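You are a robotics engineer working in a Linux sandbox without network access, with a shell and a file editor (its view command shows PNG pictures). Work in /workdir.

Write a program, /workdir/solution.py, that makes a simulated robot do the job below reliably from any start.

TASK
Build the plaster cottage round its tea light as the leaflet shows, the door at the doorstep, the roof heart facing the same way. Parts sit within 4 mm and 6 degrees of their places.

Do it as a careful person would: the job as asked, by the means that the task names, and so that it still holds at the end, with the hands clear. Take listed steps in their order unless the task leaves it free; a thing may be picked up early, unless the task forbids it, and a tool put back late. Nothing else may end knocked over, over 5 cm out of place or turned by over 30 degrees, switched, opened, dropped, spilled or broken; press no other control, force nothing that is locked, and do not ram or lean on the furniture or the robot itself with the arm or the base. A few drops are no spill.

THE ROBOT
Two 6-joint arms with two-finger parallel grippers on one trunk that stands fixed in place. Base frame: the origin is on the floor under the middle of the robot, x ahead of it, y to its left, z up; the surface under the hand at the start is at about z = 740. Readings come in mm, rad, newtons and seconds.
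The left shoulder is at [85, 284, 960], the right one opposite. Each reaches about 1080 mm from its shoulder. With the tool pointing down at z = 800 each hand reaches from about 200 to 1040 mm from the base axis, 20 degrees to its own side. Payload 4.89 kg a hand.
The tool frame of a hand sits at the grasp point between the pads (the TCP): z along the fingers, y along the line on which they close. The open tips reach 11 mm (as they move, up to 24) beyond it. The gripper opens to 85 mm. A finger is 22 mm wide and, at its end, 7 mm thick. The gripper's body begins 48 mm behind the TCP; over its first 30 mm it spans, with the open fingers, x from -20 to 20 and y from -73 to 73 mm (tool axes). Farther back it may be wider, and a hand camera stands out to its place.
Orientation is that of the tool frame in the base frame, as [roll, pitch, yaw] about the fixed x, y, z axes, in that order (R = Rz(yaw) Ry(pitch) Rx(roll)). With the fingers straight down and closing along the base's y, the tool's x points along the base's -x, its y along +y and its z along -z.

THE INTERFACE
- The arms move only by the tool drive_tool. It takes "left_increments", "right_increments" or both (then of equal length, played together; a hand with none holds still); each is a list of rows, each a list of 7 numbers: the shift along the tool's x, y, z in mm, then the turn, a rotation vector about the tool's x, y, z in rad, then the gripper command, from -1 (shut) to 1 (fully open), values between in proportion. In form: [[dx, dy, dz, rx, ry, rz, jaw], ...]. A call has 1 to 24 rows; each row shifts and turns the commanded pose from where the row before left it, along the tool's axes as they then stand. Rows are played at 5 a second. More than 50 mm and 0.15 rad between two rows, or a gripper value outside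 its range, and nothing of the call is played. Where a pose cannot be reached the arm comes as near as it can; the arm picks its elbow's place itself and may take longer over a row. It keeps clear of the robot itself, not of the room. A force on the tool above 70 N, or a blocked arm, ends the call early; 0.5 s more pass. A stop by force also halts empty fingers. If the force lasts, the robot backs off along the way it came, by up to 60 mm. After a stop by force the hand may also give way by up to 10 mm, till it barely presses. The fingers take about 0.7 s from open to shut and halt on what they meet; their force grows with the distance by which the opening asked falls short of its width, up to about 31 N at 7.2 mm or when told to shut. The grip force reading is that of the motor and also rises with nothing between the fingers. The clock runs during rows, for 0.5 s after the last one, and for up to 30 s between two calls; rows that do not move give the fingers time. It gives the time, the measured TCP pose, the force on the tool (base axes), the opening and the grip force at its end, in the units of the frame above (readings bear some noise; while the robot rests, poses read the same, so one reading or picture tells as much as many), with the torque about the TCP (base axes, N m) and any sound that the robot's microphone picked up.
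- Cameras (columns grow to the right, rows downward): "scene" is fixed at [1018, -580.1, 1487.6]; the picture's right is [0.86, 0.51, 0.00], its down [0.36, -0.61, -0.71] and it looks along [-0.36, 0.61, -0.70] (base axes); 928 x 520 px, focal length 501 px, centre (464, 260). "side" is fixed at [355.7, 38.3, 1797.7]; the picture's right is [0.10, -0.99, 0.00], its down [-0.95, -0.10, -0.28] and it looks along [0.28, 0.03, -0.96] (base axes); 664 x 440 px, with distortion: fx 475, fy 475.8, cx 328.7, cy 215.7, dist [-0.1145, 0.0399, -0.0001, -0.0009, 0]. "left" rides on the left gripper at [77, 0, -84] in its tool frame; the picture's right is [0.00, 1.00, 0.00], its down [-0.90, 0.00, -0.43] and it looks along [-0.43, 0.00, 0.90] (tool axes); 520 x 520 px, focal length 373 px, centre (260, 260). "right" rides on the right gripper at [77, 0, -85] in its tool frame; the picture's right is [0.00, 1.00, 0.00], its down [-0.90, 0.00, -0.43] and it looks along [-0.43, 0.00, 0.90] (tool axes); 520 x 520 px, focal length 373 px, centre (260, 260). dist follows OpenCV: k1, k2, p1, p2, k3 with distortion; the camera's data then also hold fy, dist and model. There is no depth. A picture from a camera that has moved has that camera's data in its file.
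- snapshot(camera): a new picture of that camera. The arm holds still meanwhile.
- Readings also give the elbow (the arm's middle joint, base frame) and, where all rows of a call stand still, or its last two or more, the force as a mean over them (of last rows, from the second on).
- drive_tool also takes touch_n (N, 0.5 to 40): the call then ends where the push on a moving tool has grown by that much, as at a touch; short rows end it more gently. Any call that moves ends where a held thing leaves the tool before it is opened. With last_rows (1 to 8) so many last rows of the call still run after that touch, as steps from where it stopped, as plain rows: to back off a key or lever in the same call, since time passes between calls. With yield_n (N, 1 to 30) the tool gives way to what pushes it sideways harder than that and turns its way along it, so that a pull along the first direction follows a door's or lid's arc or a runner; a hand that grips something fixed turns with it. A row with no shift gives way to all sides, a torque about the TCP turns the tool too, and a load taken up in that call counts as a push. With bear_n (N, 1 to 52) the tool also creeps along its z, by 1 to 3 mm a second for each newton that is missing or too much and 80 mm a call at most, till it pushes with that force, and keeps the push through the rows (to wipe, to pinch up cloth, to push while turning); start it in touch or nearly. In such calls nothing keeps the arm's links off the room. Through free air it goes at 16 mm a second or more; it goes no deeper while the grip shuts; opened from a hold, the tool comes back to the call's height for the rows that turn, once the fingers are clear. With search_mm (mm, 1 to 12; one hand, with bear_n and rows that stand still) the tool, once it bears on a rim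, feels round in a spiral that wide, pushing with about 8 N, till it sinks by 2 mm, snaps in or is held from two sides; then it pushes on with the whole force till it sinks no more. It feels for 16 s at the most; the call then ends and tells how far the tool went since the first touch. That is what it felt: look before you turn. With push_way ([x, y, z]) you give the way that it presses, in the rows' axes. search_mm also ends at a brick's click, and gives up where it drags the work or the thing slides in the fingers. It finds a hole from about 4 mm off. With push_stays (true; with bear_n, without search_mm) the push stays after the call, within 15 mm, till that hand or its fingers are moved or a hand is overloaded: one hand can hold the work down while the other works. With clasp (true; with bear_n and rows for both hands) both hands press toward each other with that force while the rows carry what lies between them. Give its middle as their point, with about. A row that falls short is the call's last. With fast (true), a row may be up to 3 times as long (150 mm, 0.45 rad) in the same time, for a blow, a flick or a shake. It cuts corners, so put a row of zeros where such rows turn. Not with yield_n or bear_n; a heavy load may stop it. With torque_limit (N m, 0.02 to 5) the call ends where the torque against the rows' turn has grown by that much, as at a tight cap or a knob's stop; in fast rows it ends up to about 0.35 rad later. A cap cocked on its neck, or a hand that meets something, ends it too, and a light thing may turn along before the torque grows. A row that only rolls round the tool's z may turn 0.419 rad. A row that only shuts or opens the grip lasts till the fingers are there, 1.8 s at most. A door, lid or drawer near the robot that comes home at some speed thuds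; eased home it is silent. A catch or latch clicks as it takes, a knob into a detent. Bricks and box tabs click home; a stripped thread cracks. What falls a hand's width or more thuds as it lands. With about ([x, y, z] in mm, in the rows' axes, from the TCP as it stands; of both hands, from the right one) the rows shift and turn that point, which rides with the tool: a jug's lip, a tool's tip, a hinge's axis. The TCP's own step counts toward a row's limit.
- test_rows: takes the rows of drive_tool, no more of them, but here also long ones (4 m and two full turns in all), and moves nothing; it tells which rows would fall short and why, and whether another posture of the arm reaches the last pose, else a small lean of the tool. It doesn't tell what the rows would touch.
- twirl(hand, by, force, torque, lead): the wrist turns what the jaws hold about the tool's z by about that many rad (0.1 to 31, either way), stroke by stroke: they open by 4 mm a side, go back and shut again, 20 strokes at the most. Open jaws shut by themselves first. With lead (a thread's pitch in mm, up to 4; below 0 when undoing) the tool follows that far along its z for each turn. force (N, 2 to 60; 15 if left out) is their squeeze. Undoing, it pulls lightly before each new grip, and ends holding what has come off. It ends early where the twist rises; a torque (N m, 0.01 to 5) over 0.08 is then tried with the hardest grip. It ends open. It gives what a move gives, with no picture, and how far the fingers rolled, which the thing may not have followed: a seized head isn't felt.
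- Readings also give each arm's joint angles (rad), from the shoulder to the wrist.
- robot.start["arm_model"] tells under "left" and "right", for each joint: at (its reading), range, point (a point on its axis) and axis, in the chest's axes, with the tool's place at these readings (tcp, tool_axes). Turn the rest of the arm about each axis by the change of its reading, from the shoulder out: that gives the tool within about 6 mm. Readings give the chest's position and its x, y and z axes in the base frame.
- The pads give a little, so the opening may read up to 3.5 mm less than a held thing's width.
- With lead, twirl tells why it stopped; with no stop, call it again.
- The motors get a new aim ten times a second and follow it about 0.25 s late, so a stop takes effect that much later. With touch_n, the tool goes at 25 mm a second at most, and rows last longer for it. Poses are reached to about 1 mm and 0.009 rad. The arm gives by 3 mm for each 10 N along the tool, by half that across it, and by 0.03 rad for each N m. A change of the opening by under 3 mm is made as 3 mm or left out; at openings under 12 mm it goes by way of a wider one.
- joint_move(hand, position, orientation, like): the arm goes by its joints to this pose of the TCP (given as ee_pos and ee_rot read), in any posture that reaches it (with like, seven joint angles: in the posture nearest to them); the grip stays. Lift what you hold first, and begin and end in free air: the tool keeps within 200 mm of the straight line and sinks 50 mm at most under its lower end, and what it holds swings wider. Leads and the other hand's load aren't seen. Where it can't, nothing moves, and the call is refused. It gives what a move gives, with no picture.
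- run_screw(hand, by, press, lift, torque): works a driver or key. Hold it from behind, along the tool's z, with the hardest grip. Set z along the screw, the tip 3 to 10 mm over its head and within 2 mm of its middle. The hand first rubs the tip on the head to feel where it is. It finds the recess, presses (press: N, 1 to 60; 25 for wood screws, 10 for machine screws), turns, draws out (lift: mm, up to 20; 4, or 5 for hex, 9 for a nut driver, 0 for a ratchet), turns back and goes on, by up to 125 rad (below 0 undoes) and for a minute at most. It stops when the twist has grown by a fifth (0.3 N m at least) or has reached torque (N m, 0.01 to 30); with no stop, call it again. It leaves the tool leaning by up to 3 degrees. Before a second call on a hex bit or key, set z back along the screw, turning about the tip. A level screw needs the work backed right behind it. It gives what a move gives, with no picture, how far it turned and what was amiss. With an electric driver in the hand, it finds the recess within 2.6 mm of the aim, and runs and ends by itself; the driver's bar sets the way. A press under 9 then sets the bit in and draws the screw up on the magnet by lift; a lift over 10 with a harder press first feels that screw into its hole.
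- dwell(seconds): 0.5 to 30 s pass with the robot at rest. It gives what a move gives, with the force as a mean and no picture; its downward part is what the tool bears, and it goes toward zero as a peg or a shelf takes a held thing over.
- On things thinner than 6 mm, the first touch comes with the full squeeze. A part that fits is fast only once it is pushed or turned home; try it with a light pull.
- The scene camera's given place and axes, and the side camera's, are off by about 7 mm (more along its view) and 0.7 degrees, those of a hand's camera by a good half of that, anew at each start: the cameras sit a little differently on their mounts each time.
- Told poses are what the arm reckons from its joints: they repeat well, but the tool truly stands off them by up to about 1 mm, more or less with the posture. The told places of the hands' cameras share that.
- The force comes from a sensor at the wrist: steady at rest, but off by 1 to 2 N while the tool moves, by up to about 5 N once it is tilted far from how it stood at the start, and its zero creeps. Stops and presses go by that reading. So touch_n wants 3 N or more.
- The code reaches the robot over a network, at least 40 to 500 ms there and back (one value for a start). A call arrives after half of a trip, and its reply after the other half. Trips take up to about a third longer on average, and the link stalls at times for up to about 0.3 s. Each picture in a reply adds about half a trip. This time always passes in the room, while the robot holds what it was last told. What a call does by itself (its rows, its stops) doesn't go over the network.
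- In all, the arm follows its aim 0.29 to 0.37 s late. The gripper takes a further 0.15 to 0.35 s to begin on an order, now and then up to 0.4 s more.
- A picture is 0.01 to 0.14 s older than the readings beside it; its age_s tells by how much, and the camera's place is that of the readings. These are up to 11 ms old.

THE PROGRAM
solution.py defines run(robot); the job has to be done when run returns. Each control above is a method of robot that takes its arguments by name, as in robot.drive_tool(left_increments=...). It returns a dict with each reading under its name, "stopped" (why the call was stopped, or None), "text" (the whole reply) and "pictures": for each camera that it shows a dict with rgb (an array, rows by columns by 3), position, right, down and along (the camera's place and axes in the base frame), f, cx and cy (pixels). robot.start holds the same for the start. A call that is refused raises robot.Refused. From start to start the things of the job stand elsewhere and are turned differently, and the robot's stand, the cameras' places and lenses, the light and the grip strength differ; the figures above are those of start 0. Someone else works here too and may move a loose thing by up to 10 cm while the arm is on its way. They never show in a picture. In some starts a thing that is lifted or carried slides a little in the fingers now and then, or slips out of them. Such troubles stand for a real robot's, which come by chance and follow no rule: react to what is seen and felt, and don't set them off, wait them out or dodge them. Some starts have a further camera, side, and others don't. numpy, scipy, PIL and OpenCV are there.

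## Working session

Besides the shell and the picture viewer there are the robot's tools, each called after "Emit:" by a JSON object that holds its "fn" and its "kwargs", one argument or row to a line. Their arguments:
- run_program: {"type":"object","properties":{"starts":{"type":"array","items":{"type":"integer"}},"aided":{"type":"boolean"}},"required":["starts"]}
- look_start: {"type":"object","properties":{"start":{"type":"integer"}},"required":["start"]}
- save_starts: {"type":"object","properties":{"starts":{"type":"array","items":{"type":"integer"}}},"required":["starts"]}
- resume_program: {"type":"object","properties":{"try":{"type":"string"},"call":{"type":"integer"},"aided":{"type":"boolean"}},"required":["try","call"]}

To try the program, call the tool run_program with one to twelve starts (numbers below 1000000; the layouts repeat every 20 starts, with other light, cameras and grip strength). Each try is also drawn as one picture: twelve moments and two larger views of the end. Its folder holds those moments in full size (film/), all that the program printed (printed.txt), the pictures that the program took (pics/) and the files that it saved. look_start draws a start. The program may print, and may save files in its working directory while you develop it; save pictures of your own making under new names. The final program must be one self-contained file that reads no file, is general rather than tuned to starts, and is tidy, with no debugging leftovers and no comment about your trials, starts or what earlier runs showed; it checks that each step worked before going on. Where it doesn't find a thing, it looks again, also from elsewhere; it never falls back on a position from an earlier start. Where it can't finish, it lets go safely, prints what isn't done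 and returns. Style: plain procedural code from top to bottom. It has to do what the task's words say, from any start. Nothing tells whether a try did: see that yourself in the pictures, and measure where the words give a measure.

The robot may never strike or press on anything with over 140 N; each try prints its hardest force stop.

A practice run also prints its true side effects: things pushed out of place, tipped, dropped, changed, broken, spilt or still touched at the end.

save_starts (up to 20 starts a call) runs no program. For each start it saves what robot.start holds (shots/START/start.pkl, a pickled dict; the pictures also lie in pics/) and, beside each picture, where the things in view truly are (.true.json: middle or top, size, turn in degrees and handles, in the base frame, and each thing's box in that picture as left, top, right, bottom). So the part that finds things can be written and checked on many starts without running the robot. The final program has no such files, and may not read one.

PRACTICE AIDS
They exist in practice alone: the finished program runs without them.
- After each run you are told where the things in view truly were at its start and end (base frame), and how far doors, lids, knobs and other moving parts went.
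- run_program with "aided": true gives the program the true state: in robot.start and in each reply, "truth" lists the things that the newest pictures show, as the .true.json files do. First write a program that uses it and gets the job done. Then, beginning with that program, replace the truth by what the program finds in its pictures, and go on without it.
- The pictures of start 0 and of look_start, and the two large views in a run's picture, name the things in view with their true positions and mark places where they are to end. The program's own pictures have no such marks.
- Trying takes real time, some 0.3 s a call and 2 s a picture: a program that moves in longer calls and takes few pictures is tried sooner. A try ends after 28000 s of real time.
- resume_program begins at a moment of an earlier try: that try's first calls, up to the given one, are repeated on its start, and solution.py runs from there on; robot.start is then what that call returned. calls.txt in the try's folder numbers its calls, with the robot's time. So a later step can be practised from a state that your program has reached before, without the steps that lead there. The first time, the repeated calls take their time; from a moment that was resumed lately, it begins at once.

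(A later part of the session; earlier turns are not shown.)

```bash
cd /workdir; wc -l src/* dev/src_021/*; cat src/1_geometry.py src/3_arm.py
```

```text
   251 src/1_geometry.py
   125 src/2_vision.py
   207 src/3_arm.py
   222 src/4_find.py
   164 src/5_survey.py
   171 src/6_plan.py
   175 src/7_handle.py
   251 dev/src_021/1_geometry.py
   125 dev/src_021/2_vision.py
   195 dev/src_021/3_arm.py
   220 dev/src_021/4_find.py
    88 dev/src_021/5_survey.py
   106 dev/src_021/6_plan.py
   211 dev/src_021/7_handle.py
  2511 total
"""Builds the plaster cottage round its tea light.

Every thing on the table is known by its shape. The hand cameras find the things by fitting
the edges of those shapes to their pictures. Each part is looked at before it is gripped,
measured again in the fingers above its place, eased home by feel and checked afterwards.
Lengths are in mm, angles in degrees, poses are 4 x 4 matrices.
"""
import functools
import itertools

import cv2
import numpy as np
from scipy import ndimage
from scipy.optimize import least_squares
from scipy.spatial import ConvexHull
from scipy.spatial.transform import Rotation

HANDS = ("left", "right")
TABLE = 740.0


# ---------------------------------------------------------------- poses

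def shift(x=0.0, y=0.0, z=0.0):
    pose = np.eye(4)
    pose[:3, 3] = x, y, z
    return pose


def turn(axis, degrees):
    i, j = {"x": (1, 2), "y": (2, 0), "z": (0, 1)}[axis]
    c, s = np.cos(np.radians(degrees)), np.sin(np.radians(degrees))
    pose = np.eye(4)
    pose[i, i], pose[i, j], pose[j, i], pose[j, j] = c, -s, s, c
    return pose


def twist(six):
    """The pose of a shift and a rotation vector."""
    pose = shift(*six[:3])
    pose[:3, :3] = Rotation.from_rotvec(six[3:6], degrees=True).as_matrix()
    return pose


def untwist(pose):
    return np.r_[pose[:3, 3], Rotation.from_matrix(pose[:3, :3]).as_rotvec(degrees=True)]


def inverse(pose):
    result = np.eye(4)
    result[:3, :3] = pose[:3, :3].T
    result[:3, 3] = -pose[:3, 3] @ pose[:3, :3]
    return result


def apply(pose, points):
    return np.asarray(points, float) @ pose[:3, :3].T + pose[:3, 3]


def apart(a, b):
    """The distance and the angle between two poses."""
    cosine = (np.sum(a[:3, :3] * b[:3, :3]) - 1) / 2
    return np.linalg.norm(a[:3, 3] - b[:3, 3]), np.degrees(np.arccos(np.clip(cosine, -1, 1)))


def unit(vectors):
    return vectors / (np.linalg.norm(vectors, axis=-1, keepdims=True) + 1e-12)


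DOWN = turn("y", 180)


# ---------------------------------------------------------------- shapes

def box(x0, x1, y0, y1, z0, z1):
    return np.array(list(itertools.product((x0, x1), (y0, y1), (z0, z1))), float)


def ring(radius, z=0.0, x=0.0, y=0.0, count=24):
    angles = np.arange(count) * 2 * np.pi / count
    return np.c_[x + radius * np.cos(angles), y + radius * np.sin(angles), np.full(count, z)]


def lathe(*profile, count=24):
    return np.vstack([ring(radius, z, count=count) for radius, z in profile])


def upright(outline, half):
    """An outline in the x-z plane, extruded to both sides."""
    return np.array([(x, y, z) for x, z in outline for y in (-half, half)], float)


def mirrored(outline):
    return [(-x, z) for x, z in outline[::-1]]


def rounded(half_x, half_y, radius, z0, z1, steps=4):
    arc = np.linspace(0, np.pi / 2, steps + 1)
    corner = np.c_[half_x - radius * (1 - np.cos(arc)), half_y - radius * (1 - np.sin(arc))]
    return np.array([(sx * x, sy * y, z) for x, y in corner for sx in (-1, 1) for sy in (-1, 1) for z in (z0, z1)])


def openings(outline, half):
    """The rims of an opening through a wall, on both of its faces."""
    return [(np.array([(x, side * half, z) for x, z in outline], float), (0, side, 0)) for side in (-1, 1)]


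def make_shape(solids, rims=(), spacing=2.5):
    """A union of convex solids, with points along its edges and along the rims of its openings."""
    planes, edges = [], []
    for number, corners in enumerate(solids):
        hull = ConvexHull(corners)
        faces, face_of = np.unique(hull.equations.round(5), axis=0, return_inverse=True)
        face_of = face_of.ravel()
        planes.append(faces)
        for i, k in itertools.product(range(len(face_of)), range(3)):
            j = hull.neighbors[i, k]
            if j > i and face_of[i] != face_of[j]:
                a, b = corners[np.delete(hull.simplices[i], k)]
                edges.append((a, b, faces[face_of[i], :3], faces[face_of[j], :3], number))
    for loop, normal in rims:
        edges += [(a, b, normal, normal, -1) for a, b in zip(loop, np.roll(loop, 1, 0))]
    rows = []
    for a, b, first, second, number in edges:
        count = max(1, int(round(np.linalg.norm(b - a) / spacing)))
        rows += [np.r_[a + (b - a) * (k + 0.5) / count, unit(b - a), first, second, number] for k in range(count)]
    rows = np.array(rows)
    corners = np.vstack(solids)
    low, high = corners.min(0), corners.max(0)
    shape = {"planes": np.vstack(planes), "starts": np.cumsum([0] + [len(p) for p in planes[:-1]]),
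             "solids": solids, "spacing": spacing, "corners": corners, "middle": (low + high) / 2, "radius": np.linalg.norm(high - low) / 2}
    buried = solid_gaps(shape, rows[:, :3]) < 0.05
    buried &= (rows[:, 12:] != np.arange(len(solids))) & (rows[:, 12:] >= 0)
    rows = rows[~buried.any(1)]
    shape.update(points=rows[:, :3], tangents=rows[:, 3:6], first=rows[:, 6:9], second=rows[:, 9:12],
                 sharp=(rows[:, 12] < 0) | (np.sum(rows[:, 6:9] * rows[:, 9:12], 1) < 0.75),
                 probes=np.vstack([rows[:, :3], corners]))
    return shape


def joined(pieces):
    """One shape for fitting, made of a list of (shape, pose)."""
    counts = np.cumsum([0] + [len(shape["planes"]) for shape, _ in pieces])
    whole = {"planes": np.vstack([shape["planes"] @ inverse(pose) for shape, pose in pieces]),
             "starts": np.concatenate([shape["starts"] + count for (shape, _), count in zip(pieces, counts)]),
             "points": np.vstack([apply(pose, shape["points"]) for shape, pose in pieces]),
             "sharp": np.concatenate([shape["sharp"] for shape, _ in pieces])}
    for name in ("tangents", "first", "second"):
        whole[name] = np.vstack([shape[name] @ pose[:3, :3].T for shape, pose in pieces])
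    whole["middle"] = whole["points"].mean(0)
    return whole


def solid_gaps(shape, points):
    """How far each point lies outside each solid of the shape (negative inside)."""
    heights = points @ shape["planes"][:, :3].T + shape["planes"][:, 3]
    return np.maximum.reduceat(heights, shape["starts"], axis=1)


def hides(shape, eye, points, grow):
    """For each point, whether the shape, grown by a margin, stands between it and the eye."""
    a = shape["planes"][:, :3] @ eye + shape["planes"][:, 3] - grow
    b = points @ shape["planes"][:, :3].T + shape["planes"][:, 3] - grow
    crossing = a / (a - b + 1e-12)
    enter = np.where(a > 0, np.where(b > 0, 2.0, crossing), 0.0)
    leave = np.where((a <= 0) & (b > 0), crossing, 1.0)
    return (np.maximum.reduceat(enter, shape["starts"], axis=1)
            < np.minimum.reduceat(leave, shape["starts"], axis=1)).any(1)


def gap(shape, pose, others, limit=25.0):
    """The smallest distance, up to a limit, from a shape to a list of (shape, pose)."""
    middle = apply(pose, shape["middle"])
    for other, other_pose in others:
        if np.linalg.norm(apply(other_pose, other["middle"]) - middle) > shape["radius"] + other["radius"] + limit:
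            continue
        relative = inverse(other_pose) @ pose
        for points, target in ((apply(relative, shape["probes"]), other),
                               (apply(inverse(relative), other["probes"]), shape)):
            near = np.all((points > target["corners"].min(0) - limit) & (points < target["corners"].max(0) + limit), 1)
            if near.any():
                limit = min(limit, solid_gaps(target, points[near]).min())
    return limit


def gable(rims):
    core = [(45, 0), (45, 65.6), (7, 92.1)]
    lug = [(45, 50), (52.2, 55.3), (58.8, 64.6), (52, 69), (48.1, 63.4)]
    wing = [(45, 50), (48.1, 63.4), (45, 65.6)]
    solids = [upright(part, 5) for part in (core + mirrored(core), lug, mirrored(lug), wing, mirrored(wing))]
    return make_shape(solids + [box(-7, 7, -5, 5, 92.1, RIDGE), DOWEL], rims)


def base_shape():
    plate = rounded(72, 78, 20, 0, 20, 5)
    front = np.vstack([plate[plate[:, 1] < 0], box(-72, 72, -58, -50.8, 0, 20)])
    solids = [front, front * (1, -1, 1), box(45.8, 72, -50.8, 50.8, 0, 20), box(-72, -45.8, -50.8, 50.8, 0, 20),
              box(-45.8, 45.8, -50.8, 50.8, 0, FLOOR), box(-34.2, 34.2, -39.2, 39.2, FLOOR, 20),
              box(-18.8, 18.8, -72, -54, 20, 24.6)]
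    return make_shape(solids, [(ring(20, 20, count=36), (0, 0, 1))], 3.5)


FLOOR, RIDGE = 12.0, 99.1
DOWEL = lathe((3, RIDGE), (3, 122.5), (2, 124.5), count=12)
ARCH = [(12 * np.cos(a), 39 + 12 * np.sin(a)) for a in np.linspace(0, np.pi, 9)]
HALF_WINDOW = [(0, 28), (8, 33), (16, 42), (20, 51), (18, 58), (13, 61.5), (7, 61), (0, 56)]
HALF_HEART = [(0, 17.3), (7.2, 21.6), (14.3, 29.9), (17.4, 36.4), (17.9, 40.8), (16.4, 44.9), (13.6, 47.4),
              (10.3, 47.9), (6.2, 46.4), (0, 42.9)]
PANES = [[(x, z), (x + 12, z), (x + 12, z + 12), (x, z + 12)] for x in (-14.5, 2.5) for z in (22.5, 39.5)]
SHAPES = {
    "base": base_shape(),
    "light": make_shape([lathe((19, 0), (19, 19), (18, 20), count=32),
                         lathe((3.1, 20), (4.6, 26), (3.1, 32), (0.5, 37.8), count=10)]),
    "door wall": gable(openings([(-12, 12), (12, 12)] + ARCH, 5) + openings(ring(7, count=12)[:, :2] + (0, 71), 5)),
    "heart wall": gable(openings(HALF_WINDOW + mirrored(HALF_WINDOW)[1:-1], 5)),
    "side wall": make_shape([box(-39, 39, -5, 5, 0, 64)], [rim for pane in PANES for rim in openings(pane, 5)]),
    "slab": make_shape([box(-14, 14, -38.5, 38.5, 0, 5), box(-23.85, 23.85, -61.8, 61.8, 5, 11.5),
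                        upright([(-16.6, 11.5), (7.1, 28.3), (18.7, 11.5)], 10.9)]),
    "beam": make_shape([rounded(14, 62.1, 5, 0, 13, 3)],
                       [(ring(4.2, z, 0, y, 12), (0, 0, z - 1)) for y in (-45, 45) for z in (0, 13)]),
    "heart": make_shape([lathe((11.5, 0), (11.5, 2.8), (8.2, 14), (5.2, 19)),
                         upright(HALF_HEART, 5.9), upright(mirrored(HALF_HEART), 5.9)], spacing=2),
    "chimney": make_shape([lathe((11, 0), (9.7, 27)), lathe((12, 27), (12, 32.1))], [(ring(7, 32.1), (0, 0, 1))], 2),
    "rack": make_shape([box(-130, 130, -55, 55, 0, 8)] + [box(-130, 130, y, y + 6, 8, 18) for y in (-47, -29, 23, 41)],
                       spacing=6),
    "mould": make_shape([box(-59, 59, -28, 28, 0, 19)], spacing=4),
    "leaflet": make_shape([upright([(-96.5, 0), (-96.5, 3.5), (47, 265), (96.5, 0)], 210.5)], spacing=6),
    "table": make_shape([box(0, 2000, -2000, 2000, -100, 0)], spacing=4000),
}


def fingertip(width):
    """How far the fingertips reach beyond the TCP at an opening."""
    return np.sqrt(57.15 ** 2 - (width / 2 - 5) ** 2) - 32.4


@functools.lru_cache(maxsize=None)
def gripper(width, camera=True):
    """The hand in its tool frame, with or without its camera."""
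    half, tip = width / 2, fingertip(width)
    finger = [box(-11, 11, half, half + 7, tip - 37.5, tip), box(-7.5, 7.5, half + 7, half + 13, tip - 37.5, tip - 6),
              np.vstack([box(-18, 18, half, half + 14, tip - 42, tip - 37.5), box(-20, 20, 6, 21, -86, -70)]),
              np.vstack([box(-14, 14, half + 12, half + 31, tip - 52, tip - 42),
                         box(-14, 14, 40, 64 + width * 0.11, -78, -55)])]
    body = [np.vstack([box(-15, 15, -22, 22, -60, -48), box(-15, 15, -43, 43, -100, -78)]),
            lathe((38, -100), (40, -240), count=12), box(-56, -30, -18, 18, -122, -82)]
    if camera:
        body.append(np.vstack([box(36, 38, -8, 8, -126, -114), box(66, 101, -15, 15, -116, -82)]))
    return make_shape(finger + [part * (1, -1, 1) for part in finger] + body, spacing=6)


# ---------------------------------------------------------------- the arms

STATE = {}
JAW, PIVOT, LENS, HELD = {}, {}, {}, {}
THINGS = []
PARKED = {"left": shift(360, 400, 1100) @ DOWN, "right": shift(360, -400, 1100) @ DOWN}
CELL, GRID_CORNER, GRID_SIZE = 3.0, np.array([300.0, -660.0]), (300, 460)
LAYERS = np.r_[np.arange(3, 64, 6), 80, 100, 130, 160, 200, 240, 280]


def other_hand(hand):
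    return HANDS[1 - HANDS.index(hand)]


def reading(hand, name):
    return np.array(STATE["reading"][f"{hand}_{name}"], float)


def tool_pose(hand):
    pose = shift(*reading(hand, "ee_pos"))
    pose[:3, :3] = Rotation.from_euler("xyz", reading(hand, "ee_rot")).as_matrix()
    return pose


def told_camera(picture):
    pose = shift(*picture["position"])
    pose[:3, :3] = Rotation.from_matrix(np.c_[picture["right"], picture["down"], picture["along"]]).as_matrix()
    return pose


def take_view(hand):
    picture = STATE["robot"].snapshot(camera=hand)["pictures"][hand]
    return {"hand": hand, "image": np.asarray(picture["rgb"], np.float32), "f": picture["f"],
            "centre": np.array([picture["cx"], picture["cy"]]) - 0.5, "tool": tool_pose(hand),
            "camera": tool_pose(hand) @ LENS[hand], "width": float(np.clip(reading(hand, "gripper_width"), 0, 85))}


def posture(hand, pose):
    """How far the arm is stretched at a tool pose, its heading, its wrist's roll and points on its links."""
    side, pointing = (1 if hand == "left" else -1), pose[:3, 2]
    wrist = pose[:3, 3] - 242 * pointing
    x, y, _ = wrist - PIVOT[hand]
    heading = np.arctan2(y, x) + side * np.arcsin(134 / max(np.hypot(x, y), 150))
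    across = np.array([-np.sin(heading), np.cos(heading), 0])
    link = unit(np.cross(pointing, across))
    roll = np.arctan2(np.cross(link, pose[:3, 0]) @ pointing, -link @ pose[:3, 0])
    end = wrist - 100 * link + side * 134 * across - PIVOT[hand]
    stretch = np.linalg.norm(end)
    along = min(425, (stretch ** 2 + 425 ** 2 - 392 ** 2) / (2 * stretch))
    elbow = (along * end + np.sqrt(425 ** 2 - along ** 2) * np.cross(end, across)) / stretch
    joints = np.vstack([wrist - 20 * pointing, wrist - 100 * link, wrist - 100 * link + side * 60 * across,
                        PIVOT[hand] + np.linspace(end, elbow, 6)])
    return stretch, np.degrees(heading), np.degrees(roll), joints


def strain(hand, pose):
    """Zero for an easy pose, growing towards the arm's limits, infinite beyond them."""
    stretch, _, roll, _ = posture(hand, pose)
    if not 230 < stretch < 810 or abs(roll) > 163 or pose[2, 2] > -0.3:
        return np.inf
    return max(0, stretch - 750) / 20 + max(0, abs(roll) - 125) / 20


def known(kind):
    return next((thing for thing in THINGS if thing["kind"] == kind), None)


def middle_of(thing):
    return apply(thing["pose"], SHAPES[thing["kind"]]["middle"])


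def forget(thing):
    THINGS[:] = [other for other in THINGS if other is not thing]


def solids(*left_out):
    """Shape and pose of each known thing that is not in a hand."""
    left_out += tuple(hold["thing"] for hold in HELD.values())
    return [(SHAPES[thing["kind"]], thing["pose"]) for thing in THINGS if not any(thing is t for t in left_out)]


def clutter_gap(points):
    """The level distance from points to whatever else stands on or around the table."""
    if STATE["clutter"] is None:
        return np.inf
    i, j = np.clip(np.rint((points[:, :2] - GRID_CORNER) / CELL).astype(int), 0, np.array(GRID_SIZE) - 1).T
    layer = np.clip(np.searchsorted(LAYERS, points[:, 2] - TABLE - 15), 0, len(LAYERS) - 1)
    return STATE["clutter"][layer, i, j].min()


def room(hand, pose, width, others, load=None, limit=25.0):
    """The clearance, up to a limit, of the arm, the hand and its load (shape, pose in the hand)."""
    others = others + [(SHAPES["table"], shift(z=TABLE))]
    joints = posture(hand, pose)[3]
    limit = min([limit, clutter_gap(joints) - 50]
                + [solid_gaps(shape, apply(inverse(seat), joints)).min() - 55 for shape, seat in others])
    others = others + [(gripper(85), PARKED[other_hand(hand)])]
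    for shape, seat in [(gripper(round(min(width, 85))), np.eye(4))] + ([load] if load else []):
        limit = gap(shape, pose @ seat, others, min(limit, clutter_gap(apply(pose @ seat, shape["probes"]))))
    return limit


def between(hand, start, goal, step):
    """Poses from start to goal, at most a step apart, that keep the wrist within its range."""
    ends = []
    for pose in (start, goal):
        _, heading, roll, _ = posture(hand, pose)
        *_, z, w = Rotation.from_matrix((pose @ DOWN)[:3, :3]).as_quat()
        yaw = heading + roll + (np.degrees(2 * np.arctan2(z, w)) - heading - roll + 180) % 360 - 180
        ends.append(np.r_[pose[:3, 3], yaw, untwist(turn("z", -yaw) @ pose @ DOWN)[3:5]])
    change = ends[1] - ends[0]
    count = np.ceil(max(np.linalg.norm(change[:3]) / step, np.linalg.norm(change[3:]) / min(8.0, step / 3), 1))
    return [shift(*v[:3]) @ turn("z", v[3]) @ twist([0, 0, 0, v[4], v[5], 0]) @ DOWN
            for v in np.linspace(*ends, int(count) + 1)[1:]]


def drive(hand, poses, **options):
    """Plays the way from where the tool is along the poses; tells whether all of it was played."""
    rows = []
    for before, after in zip([tool_pose(hand)] + poses, poses):
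        row = untwist(inverse(before) @ after)
        rows.append([float(v) for v in (*row[:3], *np.radians(row[3:]), JAW[hand] / 42.5 - 1)])
    for first in range(0, len(rows), 24):
        try:
            STATE["reading"] = STATE["robot"].drive_tool(**{hand + "_increments": rows[first:first + 24]}, **options)
        except STATE["robot"].Refused as refusal:
            print("A move was refused:", refusal)
            return False
        if STATE["reading"]["stopped"]:
            note("stopped", hand, STATE["reading"]["stopped"], tool_pose(hand)[:3, 3], reading(hand, "force"))  #DEV
            return False
    return True


def set_jaw(hand, width):
    JAW[hand] = float(np.clip(width, 0, 85))
    drive(hand, [tool_pose(hand)] * 3)


def move(hand, goal, step, **options):
    """A straight move that ends at rest."""
    return drive(hand, between(hand, tool_pose(hand), goal, step) + [goal], **options)


def load_of(hand):
    return (SHAPES[HELD[hand]["thing"]["kind"]], HELD[hand]["pose"]) if hand in HELD else None


def lifted_way(hand, corners, clearance, margin):
    """The way along the corners, raised just as far as it must be to stay clear; None if that fails."""
    way = corners[:1] + [pose for a, b in zip(corners, corners[1:]) for pose in between(hand, a, b, 22)]
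    lifts = []
    for pose in way:
        lifts.append(next((lift for lift in range(0, 320, 15) if clearance(shift(z=lift) @ pose) >= margin), None))
        if lifts[-1] is None:
            return None
    lifts = ndimage.maximum_filter1d(lifts, 3)
    lifts = np.max(lifts - 18 * np.abs(np.subtract.outer(range(len(way)), range(len(way)))), axis=1)
    way = [shift(z=lift) @ pose for lift, pose in zip(lifts, way)]
    if any(strain(hand, pose) == np.inf for pose in way[1:]) or any(
            clearance(pose) < margin - 4 for pose, lift in zip(way, lifts) if lift):
        return None
    return between(hand, corners[0], way[0], 20) + way + between(hand, way[-1], corners[-1], 15)


def route(hand, start, goal):
    """A clear way between two poses in free air, or None."""
    others, load = solids(), load_of(hand)
    width = HELD[hand]["grasp"]["width"] if load else JAW[hand]
    clearance = functools.partial(room, hand, width=width, others=others, load=load)
    margin = max(2, min(22, clearance(start), clearance(goal)) - 1)
    halfway = between(hand, start, goal, 10)
    halfway = halfway[len(halfway) // 2]
    ways = ([], [shift(x=-120) @ halfway], [shift(x=-120, z=20) @ start], [shift(x=-120, z=20) @ goal],
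            [shift(x=-200, z=60) @ start, shift(x=-200, z=60) @ goal])
    for via in ways:
        way = lifted_way(hand, [start] + via + [goal], clearance, margin)
        if way:
            return way
    return None


def travel(hand, goal):
    """Takes the hand to a pose in free air, with the other hand out of the way; tells whether it arrived."""
    idle = other_hand(hand)
    for mover, target in ((idle, PARKED[idle]), (hand, goal)):
        for _ in range(2):
            if max(apart(tool_pose(mover), target)) > 3:
                way = route(mover, tool_pose(mover), target)
                if way is None or not drive(mover, way + [target]):
                    note("no way" if way is None else "way stopped", mover, target[:3, 3])  #DEV
                    return False
    return max(apart(tool_pose(hand), goal)) < 4


def wake(robot):
    """Raises both hands to a safe height and notes how the arms and their cameras are laid out."""
    STATE.update({"robot": robot, "reading": robot.start, "clutter": None, "last seen": []})
    THINGS.clear()
    HELD.clear()
    for hand in HANDS:
        JAW[hand], MOUNT[hand] = 85.0, np.eye(4)
        PIVOT[hand] = np.add(robot.start["chest position"], robot.start["arm_model"][hand]["point"][0])
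        LENS[hand] = inverse(tool_pose(hand)) @ told_camera(robot.start["pictures"][hand])
        move(hand, shift(z=TABLE + 360 - tool_pose(hand)[2, 3]) @ tool_pose(hand), 40)
```

```bash
cd /workdir; cat src/6_plan.py src/7_handle.py
```

```text
# ---------------------------------------------------------------- planning a grip

SLAB_SEAT = shift(48.1, 0, FLOOR + 63.4) @ turn("y", 35) @ shift(-24.4, 0, -5)
# Each step: the part, its seat on the base, the walls that it has to fit, and the heights
# above the seat at which it enters something.
STEPS = [
    {"name": "tea light", "kind": "light", "seat": shift(z=FLOOR), "fits": (), "entries": (8,)},
    {"name": "door wall", "kind": "door wall", "seat": shift(0, -45.1, FLOOR), "fits": (), "entries": (8,)},
    {"name": "heart wall", "kind": "heart wall", "seat": shift(0, 45.1, FLOOR), "fits": (), "entries": (8,)},
    *({"name": f"{name} side wall", "kind": "side wall", "seat": turn("z", yaw) @ shift(40, 0, FLOOR) @ turn("z", 90),
       "fits": WALLS[:2], "entries": (73, 8)} for name, yaw in (("first", 0), ("second", 180))),
    *({"name": f"{name} roof slab", "kind": "slab", "seat": turn("z", yaw) @ SLAB_SEAT,
       "fits": WALLS[:2], "entries": (9,)} for name, yaw in (("first", 0), ("second", 180))),
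    {"name": "ridge beam", "kind": "beam", "seat": shift(z=FLOOR + RIDGE), "fits": WALLS[:2], "entries": (25.4,)},
    {"name": "roof heart", "kind": "heart", "seat": shift(0, -45.1, FLOOR + RIDGE + 13),
     "fits": WALLS[:1], "entries": (12.4,)},
    {"name": "chimney", "kind": "chimney", "seat": shift(0, 45.1, FLOOR + RIDGE + 13),
     "fits": WALLS[1:2], "entries": (12.4,)},
]
# Each grip: its middle, the turn of its closing line from the part's y, its width, how far
# the fingertips may pass the middle, and how much it is disliked.
GRIPS = {
    "light": [((0, 0, 15), 0, 38, 5.5, 0)],
    "door wall": [((x, 0, 75), 0, 10, 14, abs(x) / 40) for x in (0, -10, 10)],
    "heart wall": [((x, 0, 75), 0, 10, 14, abs(x) / 40) for x in (0, -10, 10)],
    "side wall": [((0, 0, 54), 0, 10, 12, 0)],
    "slab": [((5, 0, 19), 0, 22, 6, 0)],
    "beam": [((0, 0, 8), 90, 28, 6, 0)],
    "heart": [((0, 0, 35), 0, 12, 10, 0), ((0, 0, 40), 90, 35.8, 10, 3)],
    "chimney": [((0, 0, 29), 0, 23, 10, 0)],
}
# Further grips that only serve to stand a fallen part up, and the turn that lays each part on its side.
FACE_GRIPS = [((x, 0, z), 0, 10, 8, 3) for x in (-28, 28) for z in (11, 50)]
DOWEL_GRIPS = [((0, 0, z), yaw, 6, 2, abs(yaw - 90) / 45) for z in (102, 112) for yaw in (0, 45, 90, 135)]
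RESCUE_GRIPS = {"door wall": DOWEL_GRIPS + FACE_GRIPS, "heart wall": DOWEL_GRIPS + FACE_GRIPS,
                "side wall": [((0, 0, z), 90, 78, 2, abs(z - 32) / 10) for z in (32, 16, 48)] + FACE_GRIPS,
                "slab": [((0, 0, 2.5), 0, 77, 2, 2), ((0, 0, 8), 90, 47.7, 4, 2)],
                "light": [((0, 0, 10), 0, 38, 5, 0)], "chimney": [((0, 0, 22), 0, 23, 5, 0)]}
SIDEWAYS = {"slab": ("y", 70), "light": ("y", 90), "chimney": ("y", 90)}
OPENING, RELEASE, SQUEEZE, LOOK = 16, 9, 2.6, 70


def seat_of(step):
    """Where a step's part belongs, given how the walls that it has to fit have come to stand."""
    base = known("base")["pose"]
    offsets = [(inverse(base) @ thing["pose"] - thing["step"]["seat"])[:2, 3]
               for thing in THINGS if "step" in thing and thing["kind"] in step["fits"]]
    x, y = np.mean(offsets, axis=0) if offsets else (0, 0)
    return base @ shift(0 if step["kind"] == "side wall" else x, y) @ step["seat"]


def likenesses(kind):
    """The turns that leave a part looking the same."""
    turns = [turn("z", yaw) for yaw in range(0, 360, max(15, TURNS.get(kind, 180)))]
    return turns + [same @ shift(z=13) @ DOWN for same in turns if kind == "beam"]


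def attitudes(kind):
    """The ways to leave a part on the table, the best first: upright, then on either side."""
    axis, angle = SIDEWAYS.get(kind, ("x", 90))
    return [[np.eye(4)], [turn(axis, angle), turn(axis, -angle)]]


def resting_places(thing, turns):
    """Poses, in these attitudes and all headings, on the freest spots in the middle of the table."""
    others, shape = [other for other in THINGS if other is not thing], SHAPES[thing["kind"]]
    free = cv2.distanceTransform(np.uint8(~covered(others, 0)), cv2.DIST_L2, 5) * CELL
    cells = GRID_CORNER + CELL * np.indices(GRID_SIZE).transpose(1, 2, 0)
    merit = (np.minimum(np.minimum(free, STATE["clutter"][0]), 85)
             - np.linalg.norm((cells - (600, 0)) * (0.2, 0.1), axis=2) - 100 * (cells[..., 0] < 450))
    poses = []
    for _ in range(3):
        spot = cells[np.unravel_index(merit.argmax(), GRID_SIZE)]
        merit[np.linalg.norm(cells - spot, axis=2) < 90] = -np.inf
        for attitude, yaw in itertools.product(turns, range(0, 360, 30)):
            pose = turn("z", yaw) @ attitude @ shift(*-shape["middle"])
            pose = shift(*spot, TABLE - apply(pose, shape["corners"])[:, 2].min()) @ pose
            if gap(shape, pose, solids(thing)) > 18 and clutter_gap(apply(pose, shape["corners"])) > 12:
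                poses.append(pose)
    return poses


def raised(tool, height):
    """A tool pose drawn back, as steeply as the fingers' planes allow."""
    return shift(*height * unit((0, 0, 1) - tool[2, 1] * tool[:3, 1])) @ tool


def effort(hand, pose):
    """How awkward a tool pose is for an arm; infinite where it cannot work at and above it."""
    lean = np.degrees(np.arccos(np.clip(-pose[2, 2], -1, 1)))
    if lean > 58:
        return np.inf
    across = max(0, -pose[1, 3] if hand == "left" else pose[1, 3])
    return (max(strain(hand, pose), strain(hand, raised(pose, LOOK))) + (lean / 25) ** 2 + across / 200
            + abs(posture(hand, pose)[2]) / 300)


def ranked(hand, poses, grasp):
    """The poses of a part at which a hand can work with this grip, with their efforts, the easiest first."""
    choices = [(effort(hand, pose @ grasp), pose) for pose in poses]
    return sorted((choice for choice in choices if choice[0] < np.inf), key=lambda choice: choice[0])


def best_end(hand, choices, grasp, width, spread, thing):
    """The cost and the part's pose of the easiest of the choices at which the fingers have room to spread."""
    best, others = (np.inf, None), solids(thing)
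    for cost, pose in choices:
        if cost >= best[0]:
            break
        tool, itself = pose @ grasp, [(SHAPES[thing["kind"]], pose)]
        if room(hand, tool, width, others, limit=2) > 1.1 < room(hand, tool, width + spread, others + itself, limit=2):
            space = min(room(hand, raised(tool, 9), width + spread, others, limit=8),
                        room(hand, raised(tool, 30), width + spread, others + itself, limit=2) + 6.5,
                        room(hand, raised(tool, LOOK), 85, others, limit=12) - 4)
            if space > 0 and cost + (8 - space) / 2 < best[0]:
                best = (cost + (8 - space) / 2, pose)
    return best


def weakness(kind, grasp, width):
    """A cost for small contact with the pads, and for hiding the part from the hand's camera."""
    shape = SHAPES[kind]
    pad = np.array([(x, width / 2 - 1.6, fingertip(width) - z) for x in range(-10, 11) for z in np.arange(0.5, 30)])
    area = min(np.sum(solid_gaps(shape, apply(grasp, pad * (1, side, 1))).min(1) < 0) for side in (-1, 1))
    hidden = apply(inverse(grasp), shape["middle"])[0] < -25 or kind in WALLS[:2] and hides(
        shape, apply(grasp, (70, 0, -84)), np.array([(-45.2, 0, 15), (45.2, 0, 15)]), 0).all()
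    return 60 / area + 5 * hidden if area > 12 else np.inf


def plan_grip(thing, goals, grips):
    """The easiest hand and grip to take a part to one of the goals, or None."""
    kind, options, best = thing["kind"], [], {"cost": np.inf}
    sources = [thing["pose"] @ same for same in likenesses(kind)]
    for hand, grip, lean, flip in itertools.product(HANDS, grips, range(-180, 180, 9), (0, 180)):
        middle, yaw, width, depth, dislike = grip
        grasp = (shift(*middle) @ turn("z", yaw) @ turn("y", lean) @ DOWN @ turn("z", flip)
                 @ shift(z=depth - fingertip(width)))
        starts = ranked(hand, sources, grasp)
        ends = starts and ranked(hand, goals, grasp)
        if ends:
            options.append((dislike + starts[0][0] + ends[0][0], dislike, hand, grasp, width, starts, ends))
    for least, dislike, hand, deepest, width, starts, ends in sorted(options, key=lambda option: option[0]):
        for back in (0, 1.5, 3, 4.5, 6.5, 8.5):
            grasp = deepest @ shift(z=-back)
            drawback = back / 4 + weakness(kind, grasp, width) if least < best["cost"] else np.inf
            if least + drawback >= best["cost"]:
                break
            taking, source = best_end(hand, starts[:4], grasp, width, OPENING, thing)
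            if taking < np.inf:
                leaving, target = best_end(hand, ends[:8], grasp, width, RELEASE, thing)
                if dislike + drawback + taking + leaving < best["cost"]:
                    best = {"cost": dislike + drawback + taking + leaving, "thing": thing, "hand": hand,
                            "pose": grasp, "width": width, "source": source, "target": target}
    return best if best["cost"] < np.inf else None


def plan_placing(step, things):
    """The easiest grip that takes one of these parts, if it stands fairly upright, to a step's seat; or None."""
    goals = [seat_of(step) @ same for same in likenesses(step["kind"])]
    plans = [plan_grip(thing, goals, GRIPS[step["kind"]]) for thing in things
             if any((thing["pose"] @ same)[2, 2] > 0.8 for same in likenesses(step["kind"]))]
    return min(filter(None, plans), key=lambda plan: plan["cost"], default=None)


def plan_rescue(thing):
    """A grip that takes a part to a free spot and leaves it upright or at least on its side; or None."""
    grips = GRIPS[thing["kind"]] + RESCUE_GRIPS.get(thing["kind"], [])
    plans = (plan_grip(thing, resting_places(thing, turns), grips) for turns in attitudes(thing["kind"]))
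    return next(filter(None, plans), None)


# ---------------------------------------------------------------- picking and placing

NUDGES = [(0, 0), (0, 0), (0, 0.9), (0, -0.9), (0.9, 0), (-0.9, 0), (1, 1), (-1, -1), (1, -1), (-1, 1),
          (0, 1.8), (0, -1.8), (1.8, 0), (-1.8, 0)]
AS_GRIPPED, AFTER_SLIDE = (0.4, 0.4, 0, 0.15, 0, 0.25), (2.5, 0.3, 2.5, 0.15, 3, 0.25)


def holds(hand):
    """Whether the fingers are still held apart by the part."""
    return hand in HELD and 0.7 < reading(hand, "gripper_width") - JAW[hand] < SQUEEZE + 2.5


def held_pose(hand):
    return tool_pose(hand) @ HELD[hand]["pose"]


def steer(hand, goal, points, tolerance):
    """Brings points that ride with the tool above their places; the arm's aim comes in steps, so it retries."""
    centre = shift(*np.mean(points, axis=0))
    for tries in range(8):
        errors = apply(goal, points) - apply(tool_pose(hand), points)
        note("steer", np.abs(errors[:, :2]).max())  #DEV
        if np.abs(errors / (1, 1, 3)).max() < tolerance + 0.04 * tries:
            break
        if tries % 2:
            aim = shift(*errors.mean(0)) @ tool_pose(hand)
        else:
            aim = goal @ centre @ twist(0.3 * np.sin(tries * np.array([0, 0, 0, 1, 2.2, 0]))) @ inverse(centre)
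        if not move(hand, aim, 5, touch_n=6):
            return False
    return True


def lift(hand, height):
    return move(hand, raised(tool_pose(hand), height), 8)


def lift_clear(hand):
    """Lifts the held part till it is clear of what stood round it."""
    def clear(height):
        return room(hand, raised(tool_pose(hand), height), JAW[hand], solids(), load_of(hand)) > 9

    return lift(hand, next(filter(clear, range(35, 130, 10)), 130))


def measure_held(hand, view):
    """Finds how the part sits in the fingers; tells whether it was seen there.

    Depth and pitch stay as they were at the grip until a picture shows that the part has slid.
    """
    hold, others = HELD[hand], solids()
    shape, pose, pads = SHAPES[hold["thing"]["kind"]], view["tool"] @ hold["pose"], view["tool"] @ shift(z=15)
    _, staying = fit(shape, pose, AS_GRIPPED, [view], others, pads, wide=False)
    moved, sliding = fit(shape, pose, AFTER_SLIDE, [view], others, pads)
    if sliding < 0.85:
        for drop, pitch in itertools.product((0, 6, 12), (0, -7, 7, -15, 15, -25, 25, -36, 36)):
            start = pads @ turn("y", pitch) @ inverse(pads) @ raised(pads, -drop) @ inverse(pads) @ pose
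            other, support = fit(shape, start, AFTER_SLIDE, [view], others, pads)
            if support > sliding + 0.04:
                moved, sliding = other, support
    if sliding > staying + 0.06:
        hold.update(views=[], slid=True)
        pose = moved
    hold["views"].append(view)
    views = [{**earlier, "camera": view["camera"], "tool": view["tool"]} for earlier in hold["views"][-3:]]
    pose, _ = fit(shape, pose, AFTER_SLIDE if hold["slid"] else AS_GRIPPED, views, others, pads, hold["slid"])
    note("held", staying, sliding, "SLID" * hold["slid"], untwist(inverse(view["tool"] @ hold["first"]) @ pose), reading(hand, "gripper_width"))  #DEV
    if sliding < 0.65:
        return False
    hold["pose"] = inverse(view["tool"]) @ pose
    return True


def let_go(hand):
    """Opens the fingers a little, draws the hand up and opens it fully."""
    hold = HELD.pop(hand)
    hold["thing"]["pose"] = tool_pose(hand) @ hold["pose"]
    set_jaw(hand, hold["grasp"]["width"] + RELEASE)
    lift(hand, LOOK)
    set_jaw(hand, 85)


def pick(grasp):
    """Looks at a part, grips it and lifts it; tells whether it is in the hand."""
    hand, thing = grasp["hand"], grasp["thing"]
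    thing["pose"] = grasp["source"]
    if not travel(hand, raised(thing["pose"] @ grasp["pose"], LOOK)):
        return False
    pose, support = fit(SHAPES[thing["kind"]], thing["pose"], (3, 3, 0, 0, 0, 3), [take_view(hand)], solids(thing))
    note("pick", thing["kind"], hand, support, untwist(inverse(thing["pose"]) @ pose), grasp["cost"])  #DEV
    if support < 0.6:
        return False
    thing["pose"], goal = pose, pose @ grasp["pose"]
    JAW[hand] = min(grasp["width"] + OPENING, 85)
    drive(hand, between(hand, tool_pose(hand), raised(goal, LOOK - 10), 12) + [raised(goal, LOOK - 10)] * 3)
    if not steer(hand, goal, [(0, 0, 15)], 0.6):
        lift(hand, LOOK)
        set_jaw(hand, 85)
        return False
    set_jaw(hand, grasp["width"] - SQUEEZE)
    centred = twist(untwist(inverse(tool_pose(hand)) @ goal) * (1, 0, 1, 0, 1, 0)) @ inverse(grasp["pose"])
    HELD[hand] = {"thing": thing, "grasp": grasp, "pose": centred, "views": [], "slid": thing.pop("tumbled", False)}
    HELD[hand]["first"] = centred  #DEV
    note("gripped", reading(hand, "gripper_width"), reading(hand, "finger_force"), reading(hand, "force"), untwist(grasp["pose"] @ DOWN))  #DEV
    if not (holds(hand) and measure_held(hand, take_view(hand)) and lift_clear(hand)):
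        let_go(hand)
        return False
    return True


def lower(hand, bottom, entry):
    """Lowers the held part, slowly where it enters, till it meets something; gives its height over the bottom."""
    def height():
        return held_pose(hand)[2, 3] - bottom

    def descend(level, step, touch):
        return move(hand, shift(z=level - height()) @ tool_pose(hand), step, touch_n=touch)

    if descend(entry - 3.5, 0.7, 4):
        descend(-4, 1.5, 4)
    if 2 < height() < entry - 3:
        descend(-4, 1, 7)
    return height()


def insert(hand, step):
    """Brings the held part over its seat and eases it home; tells whether it got there."""
    hold, shape = HELD[hand], SHAPES[step["kind"]]
    foot, tolerance = shape["corners"][shape["corners"][:, 2] < 1], 0.3 if step["kind"] in WALLS else 0.45
    likeness = inverse(seat_of(step)) @ hold["grasp"]["target"]

    def tool_at(height, nudge=(0, 0)):
        return shift(z=height) @ seat_of(step) @ shift(*nudge) @ likeness @ inverse(hold["pose"])

    def all_is_well(part_in_sight):
        view = take_view(hand)
        return (holds(hand) and (not part_in_sight or measure_held(hand, view))
                and measure_cottage([view], [(shape, held_pose(hand))])
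                and strain(hand, tool_at(0)) < np.inf and room(hand, tool_at(0), hold["grasp"]["width"], solids()) > -0.5)

    top = step["entries"][0]
    if not (travel(hand, tool_at(top + 22)) and all_is_well(True)):
        return False
    for entry in step["entries"]:
        for nudge in NUDGES:
            move(hand, tool_at(entry + 3.5, nudge), 3, touch_n=5)
            if not all_is_well(entry == top):
                return False
            steer(hand, tool_at(entry + 3, nudge), apply(hold["pose"], foot), tolerance)
            depth = 0 if entry == step["entries"][-1] else entry - 8
            height = lower(hand, seat_of(step)[2, 3] + depth, entry - depth)
            note("lowered", nudge, height, reading(hand, "force"), reading(hand, "torque"), untwist(inverse(seat_of(step) @ likeness) @ held_pose(hand)))  #DEV
            if not holds(hand):
                return False
            if height < (3.5 if hold["slid"] and step["kind"] != "slab" else 2.4):
                break
            move(hand, shift(z=entry - depth + 4 - height) @ tool_pose(hand), 8)
        else:
            return False
    return True


def set_down(hand):
    """Leaves the held part on a free spot, upright if the hand can; tells whether it was put down under control."""
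    hold, controlled = HELD[hand], False
    thing = hold["thing"]
    for turns in attitudes(thing["kind"]) + [[twist(untwist(held_pose(hand)) * (0, 0, 0, 1, 1, 1))]]:
        if not holds(hand):
            break
        grasp = inverse(hold["pose"])
        choices = ranked(hand, resting_places(thing, turns), grasp)
        _, spot = best_end(hand, choices, raised(grasp, 0), hold["grasp"]["width"], 0, thing, 2)
    return controlled
```

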